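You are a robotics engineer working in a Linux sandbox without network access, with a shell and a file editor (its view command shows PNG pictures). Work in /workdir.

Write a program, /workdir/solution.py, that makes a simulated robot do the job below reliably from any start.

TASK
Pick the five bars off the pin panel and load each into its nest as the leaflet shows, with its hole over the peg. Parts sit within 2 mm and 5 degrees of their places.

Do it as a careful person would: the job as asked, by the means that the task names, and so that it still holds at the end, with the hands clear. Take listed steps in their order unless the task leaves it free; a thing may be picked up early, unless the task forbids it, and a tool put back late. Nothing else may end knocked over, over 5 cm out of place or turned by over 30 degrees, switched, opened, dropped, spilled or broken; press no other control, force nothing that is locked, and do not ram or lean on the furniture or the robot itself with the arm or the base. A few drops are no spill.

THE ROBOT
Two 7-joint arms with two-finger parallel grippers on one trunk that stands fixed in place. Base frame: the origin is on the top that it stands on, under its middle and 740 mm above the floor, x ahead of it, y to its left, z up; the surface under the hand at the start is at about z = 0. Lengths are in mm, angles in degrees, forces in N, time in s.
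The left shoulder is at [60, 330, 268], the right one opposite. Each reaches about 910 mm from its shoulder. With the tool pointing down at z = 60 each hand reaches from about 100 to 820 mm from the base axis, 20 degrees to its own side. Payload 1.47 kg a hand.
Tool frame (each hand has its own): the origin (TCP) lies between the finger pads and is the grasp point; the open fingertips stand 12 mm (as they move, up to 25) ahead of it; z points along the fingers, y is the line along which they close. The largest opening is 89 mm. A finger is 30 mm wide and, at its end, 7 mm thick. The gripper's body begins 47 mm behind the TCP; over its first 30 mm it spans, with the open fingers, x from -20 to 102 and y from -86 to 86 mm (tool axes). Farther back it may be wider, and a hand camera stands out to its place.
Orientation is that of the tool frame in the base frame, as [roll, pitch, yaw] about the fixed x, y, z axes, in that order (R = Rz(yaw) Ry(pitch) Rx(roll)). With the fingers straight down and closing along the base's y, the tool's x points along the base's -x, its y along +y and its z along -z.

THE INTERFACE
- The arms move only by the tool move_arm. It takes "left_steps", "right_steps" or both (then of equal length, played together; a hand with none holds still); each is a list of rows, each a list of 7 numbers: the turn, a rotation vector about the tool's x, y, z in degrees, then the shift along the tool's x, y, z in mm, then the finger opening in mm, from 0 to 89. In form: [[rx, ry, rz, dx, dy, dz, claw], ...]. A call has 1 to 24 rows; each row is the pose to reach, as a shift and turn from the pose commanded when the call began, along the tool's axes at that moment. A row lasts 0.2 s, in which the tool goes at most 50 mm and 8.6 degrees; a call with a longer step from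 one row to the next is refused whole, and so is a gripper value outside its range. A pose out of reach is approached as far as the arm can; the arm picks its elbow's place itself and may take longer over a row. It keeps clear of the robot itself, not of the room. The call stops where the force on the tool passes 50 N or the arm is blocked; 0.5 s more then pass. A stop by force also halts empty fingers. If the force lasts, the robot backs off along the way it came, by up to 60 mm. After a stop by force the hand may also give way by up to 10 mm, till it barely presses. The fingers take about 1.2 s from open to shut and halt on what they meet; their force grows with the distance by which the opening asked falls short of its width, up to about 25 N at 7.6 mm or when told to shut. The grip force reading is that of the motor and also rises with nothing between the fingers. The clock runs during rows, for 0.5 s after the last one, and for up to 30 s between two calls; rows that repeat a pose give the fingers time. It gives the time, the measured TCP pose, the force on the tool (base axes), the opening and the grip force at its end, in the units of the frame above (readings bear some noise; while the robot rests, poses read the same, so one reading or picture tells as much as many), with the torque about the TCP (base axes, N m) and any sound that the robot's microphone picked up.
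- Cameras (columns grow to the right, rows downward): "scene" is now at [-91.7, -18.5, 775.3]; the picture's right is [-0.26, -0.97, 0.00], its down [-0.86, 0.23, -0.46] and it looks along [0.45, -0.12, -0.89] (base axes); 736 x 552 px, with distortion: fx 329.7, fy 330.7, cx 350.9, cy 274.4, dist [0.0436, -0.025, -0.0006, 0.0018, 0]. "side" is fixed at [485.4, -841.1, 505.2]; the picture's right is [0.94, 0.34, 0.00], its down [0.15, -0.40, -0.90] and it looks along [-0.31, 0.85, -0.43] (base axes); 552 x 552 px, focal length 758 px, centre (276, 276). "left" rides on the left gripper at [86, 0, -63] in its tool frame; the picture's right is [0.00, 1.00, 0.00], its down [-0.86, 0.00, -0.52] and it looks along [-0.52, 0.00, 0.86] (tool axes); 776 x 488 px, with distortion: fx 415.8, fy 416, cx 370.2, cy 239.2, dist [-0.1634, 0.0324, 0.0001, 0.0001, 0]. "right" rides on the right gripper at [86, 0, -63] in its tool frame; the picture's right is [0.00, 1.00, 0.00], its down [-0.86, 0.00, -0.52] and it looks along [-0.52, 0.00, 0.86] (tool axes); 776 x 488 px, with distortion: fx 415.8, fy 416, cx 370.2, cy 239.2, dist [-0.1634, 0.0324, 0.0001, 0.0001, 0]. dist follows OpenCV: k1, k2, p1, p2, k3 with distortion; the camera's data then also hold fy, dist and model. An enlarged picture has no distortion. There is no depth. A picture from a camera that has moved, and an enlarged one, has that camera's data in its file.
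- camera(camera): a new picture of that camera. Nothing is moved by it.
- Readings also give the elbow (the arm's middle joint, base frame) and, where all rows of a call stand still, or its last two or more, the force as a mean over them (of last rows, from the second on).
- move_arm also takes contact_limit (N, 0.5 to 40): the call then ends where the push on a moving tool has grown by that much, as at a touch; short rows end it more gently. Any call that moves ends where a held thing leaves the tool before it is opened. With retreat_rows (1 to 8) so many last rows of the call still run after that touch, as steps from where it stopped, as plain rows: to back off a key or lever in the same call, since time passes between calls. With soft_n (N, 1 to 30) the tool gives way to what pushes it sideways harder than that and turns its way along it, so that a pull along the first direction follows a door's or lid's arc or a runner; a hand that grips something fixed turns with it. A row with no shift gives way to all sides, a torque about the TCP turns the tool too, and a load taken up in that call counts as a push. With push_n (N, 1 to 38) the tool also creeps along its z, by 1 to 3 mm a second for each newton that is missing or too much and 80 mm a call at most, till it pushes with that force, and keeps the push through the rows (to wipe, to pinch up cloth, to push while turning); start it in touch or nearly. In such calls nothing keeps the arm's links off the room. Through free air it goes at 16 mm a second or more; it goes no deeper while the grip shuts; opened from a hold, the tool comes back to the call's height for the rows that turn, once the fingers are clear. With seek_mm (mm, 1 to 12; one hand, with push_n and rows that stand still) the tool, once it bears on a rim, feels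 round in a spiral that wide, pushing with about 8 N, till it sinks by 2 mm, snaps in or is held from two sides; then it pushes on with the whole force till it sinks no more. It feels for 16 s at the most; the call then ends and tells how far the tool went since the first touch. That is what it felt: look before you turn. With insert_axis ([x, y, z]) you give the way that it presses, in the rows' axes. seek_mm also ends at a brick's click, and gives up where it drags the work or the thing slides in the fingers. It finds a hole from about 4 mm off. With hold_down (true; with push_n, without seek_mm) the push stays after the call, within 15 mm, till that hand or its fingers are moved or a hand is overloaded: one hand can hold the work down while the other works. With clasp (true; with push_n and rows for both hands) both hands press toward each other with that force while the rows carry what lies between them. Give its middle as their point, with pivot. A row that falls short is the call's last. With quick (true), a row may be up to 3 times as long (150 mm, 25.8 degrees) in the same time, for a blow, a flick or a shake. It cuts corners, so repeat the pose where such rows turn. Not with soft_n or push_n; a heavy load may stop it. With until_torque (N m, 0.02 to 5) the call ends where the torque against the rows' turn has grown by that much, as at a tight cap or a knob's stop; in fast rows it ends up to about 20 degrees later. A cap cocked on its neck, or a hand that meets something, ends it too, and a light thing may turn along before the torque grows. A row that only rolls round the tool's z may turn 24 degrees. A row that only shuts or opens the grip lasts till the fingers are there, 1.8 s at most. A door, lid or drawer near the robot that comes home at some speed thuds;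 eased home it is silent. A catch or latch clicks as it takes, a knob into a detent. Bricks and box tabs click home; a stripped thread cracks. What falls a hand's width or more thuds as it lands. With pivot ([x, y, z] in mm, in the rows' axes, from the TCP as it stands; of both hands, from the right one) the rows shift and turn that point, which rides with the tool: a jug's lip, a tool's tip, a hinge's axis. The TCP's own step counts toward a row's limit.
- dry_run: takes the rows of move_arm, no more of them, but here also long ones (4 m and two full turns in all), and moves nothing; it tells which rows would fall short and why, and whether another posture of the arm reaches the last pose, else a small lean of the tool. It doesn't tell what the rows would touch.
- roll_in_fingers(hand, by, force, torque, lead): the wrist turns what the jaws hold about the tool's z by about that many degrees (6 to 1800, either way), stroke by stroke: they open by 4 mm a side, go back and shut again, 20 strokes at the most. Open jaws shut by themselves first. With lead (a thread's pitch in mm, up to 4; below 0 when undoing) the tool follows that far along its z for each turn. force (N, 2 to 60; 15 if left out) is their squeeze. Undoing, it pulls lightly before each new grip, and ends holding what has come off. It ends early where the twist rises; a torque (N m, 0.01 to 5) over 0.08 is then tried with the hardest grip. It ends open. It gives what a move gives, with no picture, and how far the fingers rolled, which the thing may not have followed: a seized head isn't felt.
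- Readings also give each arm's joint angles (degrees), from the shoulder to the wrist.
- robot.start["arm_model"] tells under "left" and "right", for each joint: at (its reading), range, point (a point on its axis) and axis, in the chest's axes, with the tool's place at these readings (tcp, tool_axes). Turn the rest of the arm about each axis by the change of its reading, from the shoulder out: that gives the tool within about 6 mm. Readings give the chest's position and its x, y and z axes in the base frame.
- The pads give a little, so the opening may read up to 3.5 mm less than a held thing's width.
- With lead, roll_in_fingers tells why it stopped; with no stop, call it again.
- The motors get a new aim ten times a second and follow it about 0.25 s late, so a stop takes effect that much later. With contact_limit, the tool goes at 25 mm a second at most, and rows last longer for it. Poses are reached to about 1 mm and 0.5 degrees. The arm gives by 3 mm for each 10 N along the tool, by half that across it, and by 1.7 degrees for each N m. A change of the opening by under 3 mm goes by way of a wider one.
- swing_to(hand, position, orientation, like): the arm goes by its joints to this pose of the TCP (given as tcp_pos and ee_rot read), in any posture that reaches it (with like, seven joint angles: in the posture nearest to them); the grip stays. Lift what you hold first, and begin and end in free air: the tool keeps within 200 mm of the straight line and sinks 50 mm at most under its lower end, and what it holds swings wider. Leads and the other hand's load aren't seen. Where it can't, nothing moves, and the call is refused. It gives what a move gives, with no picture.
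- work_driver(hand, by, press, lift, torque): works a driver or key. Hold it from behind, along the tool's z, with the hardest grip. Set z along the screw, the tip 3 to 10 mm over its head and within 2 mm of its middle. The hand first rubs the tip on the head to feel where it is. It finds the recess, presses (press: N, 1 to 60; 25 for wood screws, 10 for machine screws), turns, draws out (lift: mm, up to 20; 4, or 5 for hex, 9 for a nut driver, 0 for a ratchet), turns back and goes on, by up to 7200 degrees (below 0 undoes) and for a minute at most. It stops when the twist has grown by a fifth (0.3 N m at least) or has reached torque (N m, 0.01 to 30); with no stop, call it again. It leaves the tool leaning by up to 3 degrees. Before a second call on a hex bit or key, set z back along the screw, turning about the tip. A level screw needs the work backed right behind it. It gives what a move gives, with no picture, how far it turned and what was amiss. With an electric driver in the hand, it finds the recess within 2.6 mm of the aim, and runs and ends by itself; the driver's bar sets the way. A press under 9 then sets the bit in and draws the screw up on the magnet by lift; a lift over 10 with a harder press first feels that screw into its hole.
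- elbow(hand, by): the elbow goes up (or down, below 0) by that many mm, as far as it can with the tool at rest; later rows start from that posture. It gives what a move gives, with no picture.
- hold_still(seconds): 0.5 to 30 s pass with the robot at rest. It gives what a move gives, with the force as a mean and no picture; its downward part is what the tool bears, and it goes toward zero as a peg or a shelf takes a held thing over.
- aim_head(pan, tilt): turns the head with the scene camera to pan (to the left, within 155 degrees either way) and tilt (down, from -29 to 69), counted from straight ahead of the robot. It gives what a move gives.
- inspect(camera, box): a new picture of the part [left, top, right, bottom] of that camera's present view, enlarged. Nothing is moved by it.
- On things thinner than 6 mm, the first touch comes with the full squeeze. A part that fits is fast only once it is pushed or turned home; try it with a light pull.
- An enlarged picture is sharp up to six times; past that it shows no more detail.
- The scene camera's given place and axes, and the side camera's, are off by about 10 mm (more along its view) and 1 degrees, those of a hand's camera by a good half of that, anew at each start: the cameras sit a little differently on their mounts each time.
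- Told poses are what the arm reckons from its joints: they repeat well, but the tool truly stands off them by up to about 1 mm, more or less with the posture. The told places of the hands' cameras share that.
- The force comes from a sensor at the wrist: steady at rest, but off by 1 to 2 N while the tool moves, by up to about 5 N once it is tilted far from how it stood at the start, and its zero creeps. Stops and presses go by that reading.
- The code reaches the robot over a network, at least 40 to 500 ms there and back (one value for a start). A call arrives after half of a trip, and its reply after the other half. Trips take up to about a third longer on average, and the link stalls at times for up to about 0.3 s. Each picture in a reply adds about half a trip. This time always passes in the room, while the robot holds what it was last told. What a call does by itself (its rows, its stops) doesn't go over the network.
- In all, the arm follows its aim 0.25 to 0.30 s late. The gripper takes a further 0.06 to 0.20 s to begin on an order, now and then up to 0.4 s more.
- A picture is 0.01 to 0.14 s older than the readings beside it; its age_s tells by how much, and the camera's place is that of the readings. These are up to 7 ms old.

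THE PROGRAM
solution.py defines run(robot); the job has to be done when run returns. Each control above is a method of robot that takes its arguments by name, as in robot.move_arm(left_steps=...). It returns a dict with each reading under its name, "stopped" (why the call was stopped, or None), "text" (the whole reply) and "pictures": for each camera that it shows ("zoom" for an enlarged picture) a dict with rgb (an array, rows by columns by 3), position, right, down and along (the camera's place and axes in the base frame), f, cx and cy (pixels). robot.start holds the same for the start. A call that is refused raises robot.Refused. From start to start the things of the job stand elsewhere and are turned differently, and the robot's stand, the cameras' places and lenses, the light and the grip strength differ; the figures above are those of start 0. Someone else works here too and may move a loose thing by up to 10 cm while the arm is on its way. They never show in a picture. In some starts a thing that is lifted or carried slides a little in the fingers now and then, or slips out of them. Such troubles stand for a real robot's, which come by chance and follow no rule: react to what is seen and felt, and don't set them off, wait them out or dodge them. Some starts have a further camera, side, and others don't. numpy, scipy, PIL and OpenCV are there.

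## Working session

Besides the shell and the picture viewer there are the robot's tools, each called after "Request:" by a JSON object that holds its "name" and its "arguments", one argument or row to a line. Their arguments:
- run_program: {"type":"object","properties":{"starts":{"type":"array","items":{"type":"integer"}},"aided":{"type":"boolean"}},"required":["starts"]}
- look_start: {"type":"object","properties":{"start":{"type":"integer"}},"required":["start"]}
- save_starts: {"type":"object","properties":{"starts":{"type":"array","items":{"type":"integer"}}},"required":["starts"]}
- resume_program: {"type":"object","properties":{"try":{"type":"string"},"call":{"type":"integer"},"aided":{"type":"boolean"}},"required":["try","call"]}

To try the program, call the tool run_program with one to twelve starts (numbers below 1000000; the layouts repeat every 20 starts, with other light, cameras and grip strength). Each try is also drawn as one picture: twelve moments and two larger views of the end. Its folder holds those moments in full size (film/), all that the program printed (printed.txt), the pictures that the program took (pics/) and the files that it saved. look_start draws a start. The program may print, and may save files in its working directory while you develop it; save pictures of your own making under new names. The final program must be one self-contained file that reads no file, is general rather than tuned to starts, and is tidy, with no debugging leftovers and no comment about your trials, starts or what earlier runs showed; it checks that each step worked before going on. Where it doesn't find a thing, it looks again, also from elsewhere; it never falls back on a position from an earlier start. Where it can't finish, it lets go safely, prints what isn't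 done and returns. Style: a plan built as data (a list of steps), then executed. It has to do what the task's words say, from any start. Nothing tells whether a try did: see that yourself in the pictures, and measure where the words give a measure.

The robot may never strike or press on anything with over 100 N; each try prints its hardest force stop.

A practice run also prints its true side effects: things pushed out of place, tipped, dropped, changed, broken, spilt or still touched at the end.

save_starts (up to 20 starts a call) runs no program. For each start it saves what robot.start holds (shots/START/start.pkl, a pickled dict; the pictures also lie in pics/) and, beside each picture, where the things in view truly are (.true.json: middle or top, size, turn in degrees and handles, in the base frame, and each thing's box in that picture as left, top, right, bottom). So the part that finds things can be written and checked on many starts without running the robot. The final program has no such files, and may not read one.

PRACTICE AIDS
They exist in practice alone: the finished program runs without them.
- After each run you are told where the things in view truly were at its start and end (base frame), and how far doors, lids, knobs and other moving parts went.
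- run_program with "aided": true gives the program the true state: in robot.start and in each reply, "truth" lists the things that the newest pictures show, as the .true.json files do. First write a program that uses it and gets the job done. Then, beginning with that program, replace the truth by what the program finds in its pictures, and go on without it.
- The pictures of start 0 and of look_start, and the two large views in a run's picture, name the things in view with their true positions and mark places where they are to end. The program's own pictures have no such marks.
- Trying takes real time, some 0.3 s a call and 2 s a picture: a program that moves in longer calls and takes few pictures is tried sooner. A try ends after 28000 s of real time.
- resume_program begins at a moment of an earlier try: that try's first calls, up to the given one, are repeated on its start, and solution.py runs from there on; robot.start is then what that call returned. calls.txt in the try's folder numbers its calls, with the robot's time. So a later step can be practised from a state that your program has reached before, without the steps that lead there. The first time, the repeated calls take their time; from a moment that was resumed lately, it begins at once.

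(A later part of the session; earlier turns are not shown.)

```bash
cd /workdir; wc -l src/*.py; cat src/10_head.py src/20_parts.py src/30_view.py
```

```text
   90 src/10_head.py
   94 src/20_parts.py
  186 src/30_view.py
  296 src/40_bars.py
  203 src/50_bench.py
  143 src/60_arm.py
   48 src/65_grips.py
  445 src/70_job.py
   47 src/80_plan.py
 1552 total
"""Load the five drilled bars from the pin panel into their nests, as the leaflet shows.

The right hand does the work. Its camera is calibrated on the number discs and screws of the panel
and the fixture, and every later picture is tied to the same marks, so that a bar and its place are
always measured against each other. Lengths are in mm, angles in degrees, poses are 4 x 4 matrices.
"""
from collections import namedtuple
from contextlib import suppress
from copy import copy
from itertools import islice, product

import cv2
import numpy as np
from scipy.optimize import least_squares, linear_sum_assignment
from scipy.spatial.transform import Rotation


class Setback(Exception):
    """A step did not work out; it may be tried again."""


class OutOfReach(Setback):
    """The arm cannot follow a way."""


class Blocked(Setback):
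    """A bar cannot be taken as things lie now."""


# ---------------------------------------------------------------- geometry

def frame(xyz=(0, 0, 0), yaw=0.0, pitch=0.0, roll=0.0):
    pose = np.eye(4)
    pose[:3, :3] = Rotation.from_euler("xyz", [roll, pitch, yaw], degrees=True).as_matrix()
    pose[:3, 3] = xyz
    return pose


def small(change):
    """The pose made of a shift and a rotation vector."""
    pose = np.eye(4)
    pose[:3, :3] = Rotation.from_rotvec(change[3:], degrees=True).as_matrix()
    pose[:3, 3] = change[:3]
    return pose


def between(start, end):
    """Shift and rotation vector that lead from one pose to another, in the axes of the first."""
    step = np.linalg.inv(start) @ end
    return np.r_[step[:3, 3], Rotation.from_matrix(step[:3, :3]).as_rotvec(degrees=True)]


def put(pose, points):
    return np.asarray(points, float) @ pose[:3, :3].T + pose[:3, 3]


def local(pose, points):
    return (np.asarray(points, float) - pose[:3, 3]) @ pose[:3, :3]


def raised(pose, by):
    return frame((0, 0, by)) @ pose


def backed_off(tool, by):
    """A tool pose, moved up as steeply as the plane of its pads allows."""
    return frame(by * unit(np.array([0, 0, 1]) - tool[2, 1] * tool[:3, 1])) @ tool


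def heading(pose):
    return np.degrees(np.arctan2(pose[1, 0], pose[0, 0]))


def wrap(angle):
    return (angle + 180) % 360 - 180


def unit(vectors):
    return vectors / (np.linalg.norm(vectors, axis=-1, keepdims=True) + 1e-9)


def lattice(xs, ys, zs):
    return np.stack(np.meshgrid(xs, ys, zs, indexing="ij"), -1).reshape(-1, 3).astype(float)


def pointing_down(xyz, yaw, lean=0.0):
    """Tool pose whose camera faces along yaw; a positive lean makes it look more steeply down."""
    return frame(xyz, yaw) @ np.diag([-1.0, 1, -1, 1]) @ frame(pitch=lean)


# ---------------------------------------------------------------- the parts' shapes
# A part's frame stands on the bench: x away from the reader of its numbers, y to the reader's left.
# A bar's frame is at its middle, with x toward the hole.

BAR_HALF = np.array([35.0, 6.5, 3.0])
HOLE_X, HOLE_RADIUS, EDGE_RADIUS = 27.0, 2.65, 0.6
STATIONS = np.array([120.0, 60.0, 0.0, -60.0, -120.0])
BAR_HULL = lattice(np.linspace(-35, 35, 15), [-6.5, 0, 6.5], [-3, 3])
PANEL_TOP, REST_TOP, PIN_TOP, NEST_FLOOR, NEST_WALL = 24.0, 31.0, 37.0, 46.0, 54.0
SHEET_LEAN, SHEET_HALF_WIDTH, SHEET_HEIGHT = 30.0, 210.0, 266.0
SHEET = frame(pitch=SHEET_LEAN - 90)
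PLAN_Y, PLAN_DISC_X, PLAN_BAR_X = -31.5 - 34.8 * np.arange(5), 35.0, 72.0

# A part is known by its marks, by points where it is light, and by areas that have at most a given
# share of that light. Its blocks are (x, y, half length, half width, top).
Mark = namedtuple("Mark", "pose radius kind")
Part = namedtuple("Part", "marks light dark blocks")
ROW = np.arange(-150, 151, 30)

PANEL = Part(
    marks=[Mark(frame((-55, y, PANEL_TOP)), 9.45, "disc") for y in STATIONS]
    + [Mark(frame((x, y, 24.6)), 1.6, "screw") for x in (-52, 32) for y in (-146, 146)],
    light=np.r_[lattice([-12, 12, 42], np.add.outer(STATIONS, [-15, 15, 30]).ravel(), [PANEL_TOP]),
                lattice([-55], ROW[::2], [PANEL_TOP])],
    dark=[(lattice([-95, 65], ROW, [10]), 0.7)]
    + [(lattice([-50, -25, 0, 20, 40], [170 * end, 180 * end], [15]), 0.7) for end in (-1, 1)],
    blocks=[(-10, 0, 58, 158, PANEL_TOP)]
    + [block for x, y in product((-26, 26), STATIONS)
       for block in ((x, y, 3, 13.8, REST_TOP), (x, y - 10.8, 3, 3, PIN_TOP), (x, y + 10.8, 3, 3, PIN_TOP))])

FIXTURE = Part(
    marks=[Mark(frame((-61.2, y, 20.1), pitch=-36), 10.4, "disc") for y in STATIONS]
    + [Mark(frame((9 * s, y + 14 * s, 32.6)), 1.6, "screw") for y in STATIONS for s in (-1, 1)]
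    + [Mark(frame((x, y, 28.6)), 1.6, "screw") for x in (-36, 38) for y in (-150, 150)],
    light=lattice([-60, -50, -20, -10, 0, 10, 20, 30], ROW[::2], [27]),
    dark=[(lattice([-6, 0, 6], np.r_[STATIONS - 14, STATIONS + 14], [32]), 0.5), (lattice([-95, 72], ROW, [10]), 0.7)]
    + [(lattice([-62, -52, 0, 50], [170 * end, 180 * end], [20]), 0.7) for end in (-1, 1)],
    blocks=[(1 - 2.75 * k, 0, 51 + 2.75 * k, 158, min(28, 32 - 4 * k)) for k in range(1, 5)]
    + [(0, y, 45, 21, 32) for y in STATIONS]
    + [block for end, y in product((-1, 1), STATIONS)
       for block in ((31.5 * end, y, 10.8, 12.5, NEST_FLOOR), (39.8 * end, y, 2.5, 12.5, NEST_WALL),
                     (31.5 * end, y - 10, 10.8, 2.5, NEST_WALL), (31.5 * end, y + 10, 10.8, 2.5, NEST_WALL))])

LEAFLET = Part(
    marks=[Mark(SHEET @ frame((x + dx * k, y + dy * k, 0)), 5.8, "disc") for k in range(5)
           for x, y, dx, dy in ((64, 171, -5.4, -32), (PLAN_DISC_X, PLAN_Y[0], 0, -34.8), (200, 171, -5.4, -32))],
    light=put(SHEET, lattice([14, 145], np.arange(-180, 181, 30), [0])),
    dark=[(put(SHEET, lattice([66, 78], np.r_[PLAN_Y - 8, PLAN_Y + 8], [0])), 0.7), (lattice([-14], ROW, [0]), 0.8)],
    blocks=[])

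PARTS = {"panel": PANEL, "fixture": FIXTURE, "leaflet": LEAFLET}
MAST_BLOCKS = [(0, 0, 50, 50, 62), (0, 0, 32, 32, 100), (-15, 0, 88, 27, 118), (-25, 0, 40, 22, 450)]

# The gripper, in the tool frame.
CAMERA = frame((86.15, 0, -63.2), yaw=90, roll=-31.12)
FINGER_HALF_WIDTH, FINGER_THIN, FINGER_THICK, FINGER_STEP = 15.5, 7.2, 14.0, 7.0
WRIST_BEHIND, WRIST_OFFSET, TIGHTEST_FOLD, EASY_TWIST = 247.0, 76.0, 144.0, 148.0
WRIST_ROOM, WRIST_ROOM_ON_THE_WAY = 195.0, 225.0
WIDE_OPEN = 89.0


def fingertip(opening):
    """How far the fingertips stand ahead of the TCP."""
    return np.interp(opening, [0, 13, 22, 35, 50, 70, 89], [24.7, 24.7, 24.4, 23.4, 21.6, 17.6, 12.0])


def finger_boxes(opening):
    """Corners of the thin and thick part of each finger, and of its knuckle."""
    inner, tip = opening / 2, fingertip(opening)
    shapes = ((FINGER_HALF_WIDTH, 0, FINGER_THIN, tip - 45, tip),
              (10, FINGER_THIN, FINGER_THICK, tip - 45, tip - FINGER_STEP),
              (15, 2, 32, -47, tip - 32))
    return [lattice([-x, x], [side * (inner + y0), side * (inner + y1)], [z0, z1])
            for side in (-1, 1) for x, y0, y1, z0, z1 in shapes]


def finger_ends(opening):
    """Points on the faces of the fingers that lead when the hand goes down."""
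    xs, tip = np.linspace(-FINGER_HALF_WIDTH, FINGER_HALF_WIDTH, 6), fingertip(opening)
    one = np.r_[lattice(xs, opening / 2 + np.array([0, FINGER_THIN]), [tip]),
                lattice(xs[[0, -1]], opening / 2 + np.array([0, FINGER_THIN]), tip - np.array([5, 10, 16])),
                lattice(np.linspace(-11, 11, 4), [opening / 2 + FINGER_THICK], [tip - FINGER_STEP])]
    return np.r_[one, one * [1, -1, 1]]


def hand_hull(opening):
    """Points on the gripper's body, knuckles, camera and wrist."""
    return np.r_[lattice([-24, 0, 24], np.linspace(-62, 62, 7), [-47, -100]),
                 lattice([-15, 15], [-opening / 2 - 48, opening / 2 + 48], [-35]),
                 lattice([68, 86, 105], [-17, 0, 17], [-50, -95]),
                 lattice([-62], [-18, 18], [-70, -125]),
                 lattice([-50, 0, 50], [-50, 0, 50], [-150, -220, -290])]


# ---------------------------------------------------------------- pictures

class View:
    """A picture with its camera: told is the pose that the robot gives, pose the best estimate."""

    def __init__(self, picture):
        self.rgb = picture["rgb"].astype(np.float32)
        self.focal = np.array([picture["f"], picture.get("fy", picture["f"])], float)
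        self.centre = np.array([picture["cx"], picture["cy"]], float) - 0.5
        self.dist = np.array(picture.get("dist", np.zeros(5)), float)
        self.size = np.array(self.rgb.shape[1::-1])
        self.told = frame(picture["position"])
        axes = np.array([picture["right"], picture["down"], picture["along"]], float).T
        self.told[:3, :3] = Rotation.from_matrix(axes).as_matrix()
        self.pose = self.told
        self.fingers = np.zeros(self.rgb.shape[:2], np.uint8)
        self.tool, self.slack, self.sightings, self.blurred = None, np.zeros(6), [], {}
        self.heights = None

    def mask_fingers(self, mount, opening):
        self.fingers[:] = 0
        for corners in finger_boxes(opening - 2):
            cv2.fillConvexPoly(self.fingers, cv2.convexHull(np.rint(self.pixels(corners, mount)).astype(np.int32)), 1)

    def pixels(self, points, pose=None):
        p = local(self.pose if pose is None else pose, points)
        depth = np.maximum(p[..., 2], 1.0)
        x, y = np.clip(p[..., 0] / depth, -1.3, 1.3), np.clip(p[..., 1] / depth, -1.1, 1.1)
        k1, k2, p1, p2, k3 = self.dist
        r2 = x * x + y * y
        gain = 1 + r2 * (k1 + r2 * (k2 + r2 * k3))
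        bent = np.stack([x * gain + 2 * p1 * x * y + p2 * (r2 + 2 * x * x),
                         y * gain + 2 * p2 * x * y + p1 * (r2 + 2 * y * y)], -1)
        return bent * self.focal + self.centre

    def at_height(self, pixels, z):
        """The points at height z that these pixels show."""
        flat = (np.asarray(pixels, float) - self.centre) / self.focal
        flat = cv2.undistortPoints(flat.reshape(-1, 1, 2), np.eye(3), self.dist).reshape(-1, 2)
        rays = np.c_[flat, np.ones(len(flat))] @ self.pose[:3, :3].T
        return self.pose[:3, 3] + rays * ((z - self.pose[2, 3]) / np.minimum(rays[:, 2:], -1e-3))

    def shows(self, points):
        """Which points lie in the picture and are not behind a finger."""
        pixels = self.pixels(points)
        inside = np.all((pixels > 2) & (pixels < self.size - 3), axis=-1)
        column, row = np.moveaxis(np.clip(np.rint(pixels), 0, self.size - 1).astype(int), -1, 0)
        return inside & (self.fingers[row, column] == 0)

    def sees(self, points):
        """Which points show and are not behind a part either, as far as the parts' heights are known."""
        seen = self.shows(points)
        if self.heights:
            ray = self.pose[:3, 3] - points
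            way = points + np.multiply.outer([2, 4, 7, 10, 14, 19, 25, 33], ray / np.maximum(ray[..., 2:], 1))
            seen &= np.all(way[..., 2] > self.heights(way, -0.7), axis=0)
        return seen

    def colours(self, points):
        """The colours at a list or a grid of points."""
        pixels = self.pixels(points).astype(np.float32)
        grid = pixels if pixels.ndim == 3 else pixels[None]
        found = cv2.remap(self.rgb, grid, None, cv2.INTER_LINEAR, borderMode=cv2.BORDER_REPLICATE)
        return found if pixels.ndim == 3 else found[0]

    def gradients(self, blur):
        """How the colours change to the right and downward, across a blur of about so many pixels."""
        blur = max(0.8, round(blur * 2.5) / 2.5)
        if blur not in self.blurred:
            image = cv2.GaussianBlur(self.rgb, (0, 0), blur) * float(np.hypot(blur, 0.7) / 1.2)
            self.blurred[blur] = [cv2.Sobel(image, -1, *order, scale=0.125) for order in ((1, 0), (0, 1))]
        return self.blurred[blur]

    def from_tool(self, mount):
        """The same picture with the tool's frame as its world."""
        view = copy(self)
        view.pose, view.heights = mount, None
        return view

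    def scale(self, point):
        """Pixels for each mm at a point."""
        return self.focal[0] / max(np.linalg.norm(point - self.pose[:3, 3]), 1.0)


def plane(pose, half_x, half_y, step):
    """A grid of points in a pose's xy plane: rows along y, columns along x."""
    xs, ys = (np.arange(-round(h / step), round(h / step) + 1) * step for h in (half_x, half_y))
    return put(pose, np.stack(np.broadcast_arrays(xs[None], ys[:, None], 0.0), -1))


def redness(rgb):
    return (rgb[..., 0] - (rgb[..., 1] + rgb[..., 2]) / 2) / (rgb[..., 0] + 20)


def red_spots(view):
    """Pixels of the roundish red spots in a picture."""
    red = redness(cv2.GaussianBlur(view.rgb, (0, 0), 1.0))
    mask = cv2.morphologyEx((red > np.median(red) + 0.19).astype(np.uint8), cv2.MORPH_CLOSE, np.ones((3, 3)))
    spots = []
    for outline in cv2.findContours(mask, cv2.RETR_EXTERNAL, cv2.CHAIN_APPROX_NONE)[0]:
        middle, sides, _ = cv2.minAreaRect(outline)
        if 2 <= min(sides) and max(sides) < min(3 * min(sides), 110):
            spots.append(middle)
    return np.array(spots).reshape(-1, 2)


def guess_part(view, spots, part):
    """Scored rough poses of a part: its red discs vote, and its light and dark areas judge."""
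    discs = np.array([mark.pose[:3, 3] for mark in part.marks if mark.kind == "disc"])
    seen = np.array([view.at_height(spots, z) for z in discs[:, 2]])[..., :2] @ [1, 1j]
    model = discs[:, :2] @ [1, 1j]
    pairings = {}
    for yaw in np.arange(-180, 180, 2.5):
        origins = seen - model[:, None] * np.exp(1j * np.radians(yaw))
        misses = np.abs(origins.reshape(-1, 1, 1) - origins)
        hits = misses.min(2) < 8
        for k in np.flatnonzero(hits.sum(1) >= max(3, 0.45 * len(discs))):
            rows = np.flatnonzero(hits[k])
            pairings[tuple(rows), tuple(misses[k].argmin(1)[rows])] = None
    for rows, columns in pairings:
        a, b = model[list(rows)], seen[rows, columns]
        turn = np.angle(np.sum((b - b.mean()) * np.conj(a - a.mean())))
        origin = b.mean() - a.mean() * np.exp(1j * turn)
        pose = frame((origin.real, origin.imag, 0), np.degrees(turn))
        areas = [(put(pose, points), level) for points, level in [(part.light, 0.7)] + part.dark]
        blues = [(view.colours(points)[view.shows(points), 2], level) for points, level in areas]
        if len(blues[0][0]) < 12 or sum(len(blue) > 3 for blue, _ in blues) < 3:
            continue
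        white = np.percentile(blues[0][0], 70)
        light, *dark = [np.clip((blue / white - level) / 0.25 + 0.5, 0, 1).mean() for blue, level in blues if len(blue) > 3]
        likeness = light - (np.mean(dark) + max(dark)) / 2
        miss = np.abs(a * np.exp(1j * turn) + origin - b).mean()
        if likeness > 0.35:
            yield likeness + 0.5 * len(rows) / len(discs) - 0.03 * miss, pose


def find_parts(view):
    """Rough poses of the parts in a picture. Where two claim one place, the better likeness has it."""
    spots = red_spots(view)
    if len(spots) < 3:
        return {}
    guesses = [(score, name, pose) for name, part in PARTS.items() for score, pose in guess_part(view, spots, part)]
    found = {}
    for _, name, pose in sorted(guesses, key=lambda guess: -guess[0]):
        if is_new(name, pose, found):
            found[name] = pose
    return found


def is_new(name, pose, found):
    """Whether a part is not among those found, and claims none of their discs."""
    def discs(name, pose):
        return np.array([(pose @ mark.pose)[:2, 3] for mark in PARTS[name].marks if mark.kind == "disc"])

    return name not in found and all(np.linalg.norm(discs(name, pose)[:, None] - discs(*other), axis=2).min() > 35
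                                     for other in found.items())


def sight_mark(view, pose, mark, reach):
    """The pixel of a disc's or screw's middle, looked for within reach of its expected pose, or None."""
    if not view.shows(put(pose, lattice([-1, 1], [-1, 1], [0]) * mark.radius)).all():
        return None
    facing = pose[:3, 2] @ unit(view.pose[:3, 3] - pose[:3, 3])
    if facing < 0.35 or view.scale(pose[:3, 3]) * mark.radius < 1.7:
        return None
    step = mark.radius / 10
    outer = mark.radius * (1.25 if mark.kind == "disc" else 1.8)
    rgb = view.colours(plane(pose, outer + reach, outer + reach, step))
    image = redness(rgb) if mark.kind == "disc" else -rgb.mean(2)
    r = np.linalg.norm(plane(np.eye(4), outer, outer, step), axis=2)
    template = np.clip((mark.radius - r) / (2 * step), -1, 1).astype(np.float32)
    used = ((r < outer) & ((r > 0.78 * mark.radius) | (mark.kind == "screw"))).astype(np.float32)
    match = np.nan_to_num(cv2.matchTemplate(image, template, cv2.TM_CCOEFF_NORMED, mask=used), posinf=0, neginf=0)
    row, column = np.unravel_index(match.argmax(), match.shape)
    if match[row, column] < 0.8 or not (0 < row < len(match) - 1 and 0 < column < len(match) - 1):
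        return None
    offset = np.array([column + summit(*match[row, column - 1:column + 2]),
                       row + summit(*match[row - 1:row + 2, column])]) - (len(match) - 1) / 2
    return view.pixels(put(pose, np.r_[offset * step, 0]))


def summit(before, top, after):
    """Where the parabola through three neighbouring values peaks."""
    return np.clip(0.5 * (before - after) / np.minimum(before - 2 * top + after, -1e-9), -0.5, 0.5)
```

```bash
cd /workdir; cat src/40_bars.py src/50_bench.py
```

```text
# ---------------------------------------------------------------- bars in pictures

HALF_TURN = frame(yaw=180)
# How far off the guess of a bar's pose may be: along and about its x, y and z.
ROUGH, CLOSE = (3, 1.5, 2, 12, 5, 2), (1.2, 0.8, 1, 4, 2, 1)
SLID, HELD = (1.5, 1.2, 0.05, 0.1, 0.1, 1.2), (0.06, 0.3, 0.4, 0.5, 0.6, 0.4)
SLIDES = np.array([(0, 0, -sunk, 0, pitch, 0) for sunk, pitch in product(np.arange(-2, 10, 0.5), range(-20, 21))])
AROUND = np.pad(lattice(np.arange(-5, 5.1, 0.25), np.arange(-3, 3.1, 0.25), [0]), ((0, 0), (0, 3)))
PLAIN_TOP = lattice(np.arange(-32.5, 21, 1.5), np.linspace(-3.6, 3.6, 4), [BAR_HALF[2]]).reshape(-1, 4, 3)
# Against the panel's grey: the logarithms of red and of blue over green, and the share of its brightness.
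LOOKS = {"red": (1.05, -0.08, 0.45), "brass": (0.15, -0.65, 0.8), "blue": (-0.58, 0.65, 0.45),
         "black": (-0.03, 0.03, 0.33), "steel": (-0.04, 0.0, 1.0)}


def bar_edges():
    """Short pieces of a bar's edges and of its hole's rims: points, directions, and the faces they part."""
    (half_x, half_y, half_z), (ex, ey, ez) = BAR_HALF, np.eye(3)
    steps, pieces = np.linspace(-1, 1, 4)[:, None], []
    for up in (-1, 1):
        for side in (-1, 1):
            pieces += [((x, side * half_y, up * half_z) + 4.2 * steps * ex, ex, up * ez * 13, side * ey * 6, 1.0)
                       for x in np.linspace(-28.5, 28.5, 6)]
            pieces += [((side * half_x, y, up * half_z) + 2 * steps * ey, ey, up * ez * 13, side * ex * 6, 1.0)
                       for y in (-2.8, 2.8)]
        for angles in np.radians(np.arange(0, 360, 22.5)).reshape(4, 4, 1):
            out, round_ = np.cos(angles) * ex + np.sin(angles) * ey, np.cos(angles) * ey - np.sin(angles) * ex
            pieces.append(((HOLE_X, 0, up * half_z) + HOLE_RADIUS * out, round_, up * ez * 13, 0 * ez, 0.7))
    return (np.array([p[0] for p in pieces]), np.array([np.broadcast_to(p[1], (4, 3)) for p in pieces]),
            np.array([p[2:4] for p in pieces]), np.array([p[4] for p in pieces]))


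EDGE_POINTS, EDGE_WAYS, EDGE_FACES, EDGE_WEIGHTS = bar_edges()
IS_RIM = ~EDGE_FACES[:, 1].any(1)
IS_END, IS_SIDE = EDGE_FACES[:, 1, 0] != 0, EDGE_FACES[:, 1, 1] != 0


def strength(gradient):
    return np.log1p(np.sqrt(np.sum(gradient * gradient, axis=-1)) / 1.5)


def bar_guesses(view, middle, radius):
    """(score, pose) of the bar-like outlines whose top lies at the middle's height, within radius of it."""
    step, size = 1.3, 2 * round((radius + 45) / 1.3) + 1
    grid = plane(frame(middle), radius + 45, radius + 45, step)
    photo = cv2.GaussianBlur(view.colours(grid), (0, 0), 0.6)
    usable = view.shows(grid) & (np.linalg.norm(grid - middle, axis=2) < radius)
    best, best_yaw = np.zeros((2, size, size), np.float32)

    def at(image, *places):
        return [np.roll(image, (-y, -x), (0, 1)) for x, y in places]

    for yaw in np.arange(0, 180, 4):
        turn = cv2.getRotationMatrix2D((size // 2, size // 2), float(yaw), 1)
        turned = cv2.warpAffine(photo, turn, (size, size))
        along, across = (cv2.Sobel(turned, -1, *order, scale=0.125) for order in ((1, 0), (0, 1)))
        lines = cv2.blur(cv2.dilate(strength(cv2.blur(across, (11, 1))), np.ones((3, 1))), (41, 1))
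        spots = cv2.dilate(strength(cv2.blur(turned, (3, 3)) - cv2.blur(turned, (9, 7))), np.ones((3, 3)))
        hole, grain, score = np.maximum(*at(spots, (-21, 0), (21, 0))), strength(np.abs(along) + np.abs(across)), 0
        for half in (5, 3):
            sides = at(lines, (0, -half), (0, half))
            ends = at(cv2.dilate(strength(cv2.blur(along, (1, 2 * half - 3))), np.ones((1, 5))), (-27, 0), (27, 0))
            score = np.maximum(score, np.minimum(*sides) + 0.25 * sum(sides) + 0.3 * np.minimum(*ends) + 0.15 * sum(ends)
                               + 0.08 * half * hole - 2 * cv2.blur(grain, (35, 2 * half - 5)))
        score = cv2.warpAffine(score, turn, (size, size), flags=cv2.WARP_INVERSE_MAP | cv2.INTER_LINEAR) * usable
        best_yaw[score > best] = yaw
        best = np.maximum(best, score)
    peaks = np.argwhere((best == cv2.dilate(best, np.ones((9, 9)))) & (best > 1.5))
    return [(best[r, c], frame(grid[r, c] - (0, 0, BAR_HALF[2]), best_yaw[r, c])) for r, c in peaks]


def edge_facing(view, bar):
    """From 0 to 1, how plainly each piece of edge is turned toward a view."""
    toward = unit(local(bar, view.pose[:3, 3]) - EDGE_POINTS.mean(1))
    widest = np.einsum("pfk,pk->pf", EDGE_FACES, toward).max(1) * view.scale(bar[:3, 3])
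    return np.clip(widest / 2 - 0.5, 0, 1)


def edge_weights(view, bar):
    """How much each piece of edge counts in a view: nothing if it is turned away or hidden."""
    return EDGE_WEIGHTS * edge_facing(view, bar) * view.sees(put(bar, EDGE_POINTS)).all(1)


def seen_edges(view, bar):
    """Where the rounded edges appear to lie from a view's place, and which of them are the bar's outline."""
    toward = unit(local(bar, view.pose[:3, 3]) - EDGE_POINTS)
    faces = unit(EDGE_FACES)
    outward = faces.sum(1)[:, None]
    grazed = unit(np.cross(EDGE_WAYS, toward))
    grazed *= np.sign(np.sum(grazed * outward, axis=2, keepdims=True))
    outline = np.einsum("pfk,pk->pf", faces, toward[:, 1]).prod(1) < 0
    bulge = np.where(outline[:, None, None], grazed, unit(outward))
    return EDGE_POINTS + EDGE_RADIUS * (bulge - outward), outline


def changed(bar, changes, points):
    """Where points on a bar come to lie with each change of its pose."""
    turns = Rotation.from_rotvec(changes[:, 3:], degrees=True).as_matrix()
    return put(bar, points.reshape(-1, 3) @ turns.transpose(0, 2, 1) + changes[:, None, :3])


def contrasts(view, bar, changes, points, ways, blur):
    """For each change of a bar's pose, the contrast across these short lines on it, blurred by so many mm."""
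    ways = unit(view.pixels(put(bar, points + 0.1 * ways)) - view.pixels(put(bar, points)))
    pixels = view.pixels(changed(bar, changes, points)).astype(np.float32)
    right, down = (cv2.remap(image, pixels, None, cv2.INTER_CUBIC).reshape(len(changes), -1, 4, 3)
                   for image in view.gradients(blur * view.scale(bar[:3, 3])))
    return strength((down * ways[..., :1] - right * ways[..., 1:]).mean(2))


def edge_strengths(view, bar, changes, used, blur):
    return contrasts(view, bar, changes, seen_edges(view, bar)[0][used], EDGE_WAYS[used], blur)


def edge_scores(views, bar, changes, blur, rims=True):
    scores = np.zeros(len(changes))
    for view in views:
        weight = edge_weights(view, bar) * np.where(IS_RIM, rims, np.where(seen_edges(view, bar)[1], 1.2, 0.5))
        if weight.any():
            scores += edge_strengths(view, bar, changes, weight > 0, blur) @ weight[weight > 0]
    return scores


def fit_bar(views, guess, spread, rims=True):
    """The pose that lays a bar's edges best on the pictures'. spread: how far off the guess may be."""
    random, spread = np.random.default_rng(0), np.asarray(spread, float)
    bar = guess
    scatter = np.diag(spread ** 2)
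    for blur, rounds in ((1.2, 5), (0.7, 6), (0.35, 8)):
        so_far, mean = between(guess, bar), np.zeros(6)
        scatter += np.diag(np.minimum(spread, blur * np.array([0.4, 0.4, 0.6, 3, 1.3, 0.8])) ** 2)
        for _ in range(rounds):
            draws = mean + random.standard_normal((250, 6)) @ np.linalg.cholesky(scatter).T
            scores = edge_scores(views, bar, draws, blur, rims) - 0.2 * np.sum(((so_far + draws) / spread) ** 2, axis=1)
            best = draws[np.argsort(-scores)[:25]]
            scatter = 0.25 * scatter + 0.75 * (best - mean).T @ (best - mean) / len(best)
            mean = best.mean(0)
        bar = bar @ small(mean)
    return bar


def edge_sightings(view, bar, reach):
    """For points on a bar's edges: the pixel of the nearest sharp edge, the way across it, and how sure that is."""
    points, outline = seen_edges(view, bar)
    used = ((edge_facing(view, bar) > 0.5)[:, None] & view.sees(put(bar, points))).ravel()
    points, ways, outline = points.reshape(-1, 3)[used], EDGE_WAYS.reshape(-1, 3)[used], np.repeat(outline, 4)[used]
    scale, pixels = view.scale(bar[:3, 3]), view.pixels(put(bar, points))
    along = view.pixels(put(bar, points + 0.25 * ways)) - pixels
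    across = unit(along) @ [[0, 1], [-1, 0]]
    offsets = np.linspace(-1, 1, 31) * max(reach * scale, 2.5)
    grid = (pixels[:, None, None] + along[:, None, None] * np.arange(-2, 3)[:, None, None]
            + across[:, None, None] * offsets[:, None]).astype(np.float32)
    right, down = (cv2.remap(image, grid.reshape(-1, 31, 2), None, cv2.INTER_CUBIC).reshape(-1, 5, 31, 3).mean(1)
                   for image in view.gradients(0.8))
    contrast = np.linalg.norm(right * across[:, None, :1] + down * across[:, None, 1:], axis=2)
    rows, peak = np.arange(len(points)), (contrast * np.hanning(35)[2:-2])[:, 1:-1].argmax(1) + 1
    offset = offsets[peak] + (offsets[1] - offsets[0]) * summit(*(contrast[rows, peak + k] for k in (-1, 0, 1)))
    blur = np.hypot(0.3 + 1.5 / (contrast[rows, peak] + 0.1), np.where(outline, 0.01, 0.15) * scale)
    return points, pixels + across * offset[:, None], across / blur[:, None]


def polish_bar(views, guess, spread):
    """Refine a bar's pose, from within half a mm, by measuring its edges to a fraction of a pixel."""
    views = [view for view in views if (edge_weights(view, guess) > 0.3).any()]
    change = np.zeros(6)

    def misfit(change):
        bar = guess @ small(change)
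        off = np.concatenate([[]] + [np.sum((view.pixels(put(bar, points)) - pixels) * across, axis=1)
                                     for view, (points, pixels, across) in zip(views, sightings)])
        return np.r_[change / spread, np.sign(off) * np.sqrt(np.log1p(off * off))]

    for reach in (0.7, 0.45, 0.3):
        sightings = [edge_sightings(view, guess @ small(change), reach) for view in views]
        change = least_squares(misfit, change, x_scale=spread, max_nfev=20).x
    return guess @ small(change)


def best_of(views, bars, changes, blur):
    """Of all these changes to each of these poses, the outcome whose edges show best."""
    scores = np.array([edge_scores(views, bar, changes, blur) for bar in bars])
    which, change = np.unravel_index(scores.argmax(), scores.shape)
    return bars[which] @ small(changes[change])


def merit(views, bar, changes=np.zeros((1, 6)), blur=0.5):
    """For each change of a bar's pose, by how much its edges stand out; an outline without an edge counts against it."""
    merits = np.zeros(len(changes))
    for view in views:
        outline = seen_edges(view, bar)[1]
        weight = edge_weights(view, bar) * np.where(IS_RIM, blur < 1, np.where(outline, 1.2, 0.5))
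        if weight.any():
            used = weight > 0
            merits += (edge_strengths(view, bar, changes, used, blur) - np.where(outline, 1.0, 0.5)[used]) @ weight[used]
    return merits


def postures(eye, guess):
    """Poses, sloped and rolled in every way, that look like the guess from the eye; each with shifts that do so too."""
    ray = unit(guess[:3, 3] - eye)
    for slope, roll in product(np.tan(np.radians(np.arange(-40, 41, 10))), (0, 45, 90, 135)):
        x, y, z = axis = unit(guess[:3, 0] + slope * ray)
        bar = frame(guess[:3, 3], np.degrees(np.arctan2(y, x)), -np.degrees(np.arcsin(z)), roll)
        depths = (np.arange(3, 62, 2.5) - guess[2, 3]) / ray[2]
        shifts = lattice(depths, np.arange(-12, 13, 4), [-2, 0, 2]) @ [ray, axis, unit(np.cross(ray, axis))]
        yield bar, np.pad(shifts @ bar[:3, :3], ((0, 0), (0, 3)))


def settle_bar(views, guess):
    """Fit a guess that may be shifted along its length, and may have the hole at either end."""
    bar = fit_bar(views, guess, ROUGH, rims=False)
    slides = np.outer(np.arange(-20, 20.1, 0.5), np.eye(6)[0])
    return fit_bar(views, best_of(views, [bar, bar @ HALF_TURN], slides, 0.7), CLOSE)


def face_up(bar):
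    """A bar is alike on both faces: of its two frames, the one whose z points up."""
    return bar if bar[2, 2] >= 0 else bar @ frame(roll=180)


def track_bar(views, bar):
    """Fit a bar that can only have slid on what it lies on."""
    return polish_bar(views, fit_bar(views, bar, SLID), SLID)


def fit_held_bar(views, gripped, last):
    """Fit a bar between the fingers, where it can only have sunk and tipped since it was gripped.

    Its ends and hole should lie on edges, no edge should cross its top, and it most likely sits as it last did.
    """
    moved = np.linalg.norm((SLIDES - between(gripped, last))[:, [2, 4]] / (1, 2), axis=1)
    scores = -1.5 * np.clip(moved - 0.5, 0, 1) - 0.3 * moved
    for view in views:
        weight = EDGE_WEIGHTS * edge_facing(view, gripped) * ~IS_SIDE
        scores += np.minimum(edge_strengths(view, gripped, SLIDES, weight > 0, 0.35), 2) @ weight[weight > 0]
        scores -= 2.6 * contrasts(view, gripped, SLIDES, PLAIN_TOP, np.array([0, 1, 0]), 0.4).max(1)
    return polish_bar(views, fit_bar(views, gripped @ small(SLIDES[scores.argmax()]), HELD), 1.5 * np.array(HELD))


def support(views, bar, pieces=~IS_RIM, fewest=8):
    """The share of these pieces of a bar's outline, as far as in view, at whose top or bottom a picture has an edge."""
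    sharp, shown = 0.0, 0.0
    for view in views:
        used = (edge_weights(view, bar) > 0.5) & pieces
        if used.any():
            on, *beside = edge_strengths(view, bar, np.outer([0, -1.5, 1.5], [1, 1, 0, 0, 0, 0]), used, 0.5)
            found = np.zeros(len(used))
            found[used] = np.clip((on - np.mean(beside, axis=0)) / 0.5, 0, 1)
            sharp += found.reshape(2, -1).max(0).sum()
            shown += used.reshape(2, -1).any(0).sum()
    return sharp / max(shown, fewest)


def hole_evidence(views, bar):
    """How much more the colours vary at the hole's place than at the same place at the other end."""
    ratios = []
    for view in views:
        up = np.sign(local(bar, view.pose[:3, 3])[2]) * BAR_HALF[2]
        grids = [plane(bar @ frame((x, 0, up)), 4, 4, 0.5) for x in (HOLE_X, -HOLE_X)]
        patches = [cv2.GaussianBlur(view.colours(grid), (0, 0), 1.2)[view.shows(grid)] for grid in grids]
        if min(map(len, patches)) > 150:
            hole, plain = (patch.var(0).sum() + 2 for patch in patches)
            ratios.append(0.5 * np.log(hole / plain))
    return np.mean(ratios) if ratios else 0.0


def hole_miss(views, bar):
    """How far from the hole's place the plainest ring lies, in the worst of the views that show the place."""
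    misses = []
    for view in views:
        used = IS_RIM & (edge_weights(view, bar) > 0)
        if used.sum() == 4:
            quarters = edge_strengths(view, bar, AROUND, used, 0.35)
            misses.append(np.linalg.norm(AROUND[(quarters.min(1) + quarters.mean(1)).argmax()]))
    return max(misses, default=np.inf)


def is_there(views, bar):
    """Whether the pictures show a bar's sides at this pose, and enough of its ends and hole."""
    return support(views, bar, IS_SIDE) > 0.58 and support(views, bar, ~IS_SIDE, 2) > 0.4


def colour_misfits(views, strip, white):
    """How unlike each of the bars' colours a strip of points looks. Glare pales, so the fullest view counts."""
    seen = np.array([np.median(view.colours(strip)[view.shows(strip)], axis=0) + 1
                     for view in views if view.shows(strip).mean() > 0.3]) / white
    tints = np.log(seen[:, [0, 2]] / seen[:, [1]])
    looks = np.r_[tints[np.linalg.norm(tints, axis=1).argmax()], 0.5 * np.log(seen.mean(1).min())]
    return {colour: np.linalg.norm(looks - (*tint, 0.5 * np.log(shade))) for colour, (*tint, shade) in LOOKS.items()}


def match_colours(misfits, colours):
    """Which of the seen things each of these colours is, for those that fit any."""
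    table = np.array([[misfit[colour] for misfit in misfits] for colour in colours]).reshape(len(colours), -1)
    return {colours[i]: j for i, j in zip(*linear_sum_assignment(np.minimum(table, 0.6) ** 2)) if table[i, j] < 0.55}


# ---------------------------------------------------------------- what is known of the bench

class Bench:
    """The poses of the parts and bars, and how the hand camera truly sits on the tool."""

    TOOL_SLACK = np.array([0.4, 0.4, 0.4, 0.08, 0.08, 0.08])
    MOUNT_SLACK = np.array([6.0, 6.0, 6.0, 0.8, 0.8, 0.8])
    PART_SLACK = np.array([50.0, 50.0, 0.5, 10.0])

    def __init__(self):
        self.parts, self.bars = {}, {}
        self.mount_error = np.zeros(6)
        self.survey = []
        self.head_pan = 0.0
        self.white = np.ones(3)

    @property
    def mount(self):
        return CAMERA @ small(self.mount_error)

    def sight(self, view, names, reaches):
        """(part, point on it, pixel) of every mark that is found within its kind's reach."""
        sightings = []
        for name in names:
            for mark in PARTS[name].marks:
                if mark.kind in reaches:
                    pixel = sight_mark(view, self.parts[name] @ mark.pose, mark, reaches[mark.kind])
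                    if pixel is not None:
                        sightings.append((name, mark.pose[:3, 3], pixel))
        return sightings

    def tie(self, view, calibrating=False):
        """Correct a hand picture's pose by the marks in it; when calibrating, the mount and parts too."""
        names = [name for name in ("panel", "fixture") if name in self.parts]
        view.heights = self.heights
        if calibrating and view not in self.survey:
            self.survey.append(view)
        for reaches in ({"disc": 22}, {"disc": 3, "screw": 2.5}) if calibrating else ({"disc": 3, "screw": 2},):
            view.sightings = self.sight(view, names, reaches)
            self.adjust(self.survey if calibrating else [view], names if calibrating else [])

    def adjust(self, views, free_parts):
        """Bundle adjustment of the views' poses and, if parts are free, of those and the mount."""
        shared = 6 + 4 * len(free_parts) if free_parts else 0
        start = np.concatenate(([self.mount_error] if shared else [])
                               + [np.r_[self.parts[n][:3, 3], heading(self.parts[n])] for n in free_parts]
                               + [view.slack for view in views])
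        part_start = start[6:shared].reshape(-1, 4) * [1, 1, 0, 1]

        def unpack(x):
            placed = x[6:shared].reshape(-1, 4)
            parts = {**self.parts, **{n: frame(p[:3], p[3]) for n, p in zip(free_parts, placed)}}
            return (x[:6] if shared else self.mount_error), placed, parts, x[shared:].reshape(-1, 6)

        def misfit(x):
            error, placed, parts, slacks = unpack(x)
            mount = CAMERA @ small(error)
            terms = [error / self.MOUNT_SLACK, (placed - part_start) / self.PART_SLACK, slacks / self.TOOL_SLACK]
            for view, slack in zip(views, slacks):
                if view.sightings:
                    points = [put(parts[name], point) for name, point, _ in view.sightings]
                    off = view.pixels(points, view.tool @ small(slack) @ mount) - [s[2] for s in view.sightings]
                    terms.append(off / 0.25 / (1 + (off / 0.5) ** 2) ** 0.25)
            return np.concatenate([term.ravel() for term in terms])

        self.mount_error, _, self.parts, slacks = unpack(least_squares(misfit, start, x_scale="jac", max_nfev=30).x)
        for view, slack in zip(views, slacks):
            view.slack, view.pose = slack, view.tool @ small(slack) @ self.mount

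    def spans(self, name):
        """Whether the survey has seen marks at both ends of a part, so that no station is miscounted."""
        ys = [point[1] for view in self.survey for part, point, _ in view.sightings if part == name]
        return len(ys) >= 8 and min(ys) < -100 and max(ys) > 100

    def fit_leaflet(self, view):
        """Set the leaflet's pose by its printed discs in this view; False if too few of them show."""
        for reach in (10, 3):
            sightings = self.sight(view, ["leaflet"], {"disc": reach})
            if len(sightings) < 6:
                return False
            points, pixels = (np.array([s[k] for s in sightings]) for k in (1, 2))
            pose = self.parts["leaflet"]
            fit = least_squares(lambda x: (view.pixels(put(frame((*x[:2], 0), x[2]), points)) - pixels).ravel(),
                                [*pose[:2, 3], heading(pose)], loss="soft_l1")
            self.parts["leaflet"] = frame((*fit.x[:2], 0), fit.x[2])
        return True

    def read_plan(self, view):
        """The nest of each colour, from the leaflet's drawing of the loaded fixture; None if it is unclear."""
        sheet, strips = self.parts["leaflet"] @ SHEET, []
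        for y in PLAN_Y:
            pixel = sight_mark(view, sheet @ frame((PLAN_DISC_X, y, 0)), LEAFLET.marks[0], 4)
            strips.append(plane(sheet @ frame((PLAN_BAR_X, y, 0)), 8, 1.5, 0.5))
            if pixel is None or not view.shows(strips[-1]).all():
                return None
        paper = put(self.parts["leaflet"], LEAFLET.light)
        white = 0.75 * np.median(view.colours(paper)[view.shows(paper)], axis=0)
        plan = match_colours([colour_misfits([view], strip, white) for strip in strips], list(LOOKS))
        return plan if len(plan) == len(LOOKS) else None

    def find_bars(self, views, middle, radius):
        """Note the poses of the missing bars that these views show near a place."""
        missing = [colour for colour in LOOKS if colour not in self.bars]
        guesses = [(score, view, guess) for view, top in product(views, (10, 36))
                   for score, guess in bar_guesses(view, (*middle[:2], top), radius)]
        tried, found, misfits, matches = [], [], [], {}
        for _, view, guess in sorted(guesses, key=lambda guess: -guess[0]):
            if len(matches) == len(missing) or len(tried) >= 7 + len(missing):
                break
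            ends = view.pixels(put(guess, [[-30, 0, 0], [30, 0, 0]]))
            if any(np.all(np.abs(local(bar, view.at_height(ends, bar[2, 3]))[:, :2]) < reach)
                   for bars, reach in (([*self.bars.values(), *found], (60, 10)), (tried, (40, 4))) for bar in bars):
                continue
            bar = self.settle(views, view, guess)
            tried.append(guess if bar is None else bar)
            if bar is not None and self.is_real(views, bar) and not self.is_taken(bar, found):
                found.append(self.rested(views, bar))
                misfits.append(colour_misfits(views, plane(raised(bar, BAR_HALF[2]), 21, 2, 1.0), self.white))
                matches = match_colours(misfits, missing)
        self.bars.update({colour: found[k] for colour, k in matches.items()})

    def settle(self, views, view, guess):
        """The pose that fits the views best of all that lie on the things and look like the guess in one view."""
        starts = []
        for bar, changes in postures(view.pose[:3, 3], guess):
            hulls = changed(bar, changes, BAR_HULL[::5])
            changes = changes[self.could_lie(hulls, 4)]
            if len(changes):
                merits = merit(views, bar, changes, 1.2)
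                starts.append((merits.max(), bar @ small(changes[merits.argmax()])))
        bars = [settle_bar(views, bar) for _, bar in sorted(starts, key=lambda start: -start[0])[:4]]
        bars = [face_up(bar) for bar in bars if self.could_lie(put(bar, BAR_HULL), 3)]
        return max(bars, key=lambda bar: merit(views, bar)[0], default=None)

    def is_real(self, views, bar):
        """Whether the views show a bar at a pose: its outline, and its hole or else that it was not there before."""
        if support(views, bar) < 0.7:
            return False
        return hole_evidence(views, bar) > 0.6 and min(hole_miss([view], bar) for view in views) < 1 or support(self.survey, bar) < 0.5

    def rested(self, views, bar):
        """A fitted bar's pose, laid exactly level if it lies about flat on one of the levels under it."""
        levels = self.heights(put(bar, BAR_HULL), -1.5) + BAR_HALF[2]
        height = levels[np.abs(levels - bar[2, 3]).argmin()]
        if abs(height - bar[2, 3]) < 2.5 and abs(bar[2, 0]) < 0.05 and abs(bar[2, 1]) < 0.2:
            return track_bar(views, frame((*bar[:2, 3], height), heading(bar)))
        return polish_bar(views, bar, CLOSE)

    def is_taken(self, pose, found):
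        """Whether a pose lies along a bar that is known already."""
        ends = put(pose, [[-20, 0, 0], [20, 0, 0]])
        return any(np.all(np.abs(local(bar, ends)[:, :2]) < (60, 10)) for bar in [*self.bars.values(), *found])

    def could_lie(self, hulls, slack):
        """Whether bars with these hull points would be neither sunk in the parts nor afloat above the things."""
        sunk = (self.heights(hulls, -2) - hulls[..., 2]).max(-1)
        afloat = (hulls[..., 2] - self.heights(hulls, slack, self.bars.values())).min(-1)
        return (sunk < slack) & (afloat < slack)

    def nest(self, number):
        return self.parts["fixture"] @ frame((0, STATIONS[number], NEST_FLOOR + BAR_HALF[2]))

    def free_cradles(self, colour):
        """The poses in which a bar could be laid on the panel's rests."""
        cradles = [self.parts["panel"] @ frame((x, y, REST_TOP + BAR_HALF[2]), yaw)
                   for x, y, yaw in product((0, -5, 5), STATIONS, (0, 180))]
        taken = np.reshape([put(bar, BAR_HULL) for bar in self.others(colour)], (-1, 3))
        return [cradle for cradle in cradles if not np.all(np.abs(local(cradle, taken)[:, :2]) < (39, 9), axis=1).any()]

    def others(self, colour):
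        return [bar for other, bar in self.bars.items() if other != colour]

    def heights(self, points, margin=0.0, bars=()):
        """How high the parts and these bars reach under some points, if each is grown sideways by margin."""
        groups = [(pose, PARTS[name].blocks) for name, pose in self.parts.items()]
        groups.append((frame(yaw=self.head_pan), MAST_BLOCKS))
        for bar in bars:
            half_y, half_z = np.abs(bar[2, [2, 1]]) @ [[6.5, 3], [3, 6.5]]
            slope, run = bar[2, 0], np.sqrt(1 - bar[2, 0] ** 2)
            slices = [(x * run, 0, 7, half_y, half_z + x * slope + 7 * abs(slope)) for x in range(-28, 29, 14)]
            groups.append((frame(bar[:3, 3], heading(bar)), slices))
        top = np.zeros(points.shape[:-1])
        for pose, blocks in groups:
            x, y, _ = np.moveaxis(local(pose, points), -1, 0)
            left, right, near, far = y.max() + margin, y.min() - margin, x.min() - margin, x.max() + margin
            for at_x, at_y, half_x, half_y, height in blocks:
                if near - half_x < at_x < far + half_x and right - half_y < at_y < left + half_y:
                    inside = (np.abs(x - at_x) < half_x + margin) & (np.abs(y - at_y) < half_y + margin)
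                    top[inside] = np.maximum(top[inside], pose[2, 3] + height)
        if "leaflet" in self.parts:
            x, y, _ = np.moveaxis(local(self.parts["leaflet"], points), -1, 0)
            slope = np.minimum((x + margin) / np.tan(np.radians(SHEET_LEAN)), SHEET_HEIGHT)
            behind = (np.abs(y) < SHEET_HALF_WIDTH + margin) & (x < 200 + margin)
            top = np.where(behind, np.maximum(top, slope), top)
        return top

    def headroom(self, tools, points, margin, without=None):
        """For each tool pose, the least height of these tool points over the things."""
        tools = np.asarray(tools)
        placed = points @ tools[:, :3, :3].transpose(0, 2, 1) + tools[:, None, :3, 3]
        return (placed[..., 2] - self.heights(placed, margin, self.others(without))).min(1)
```

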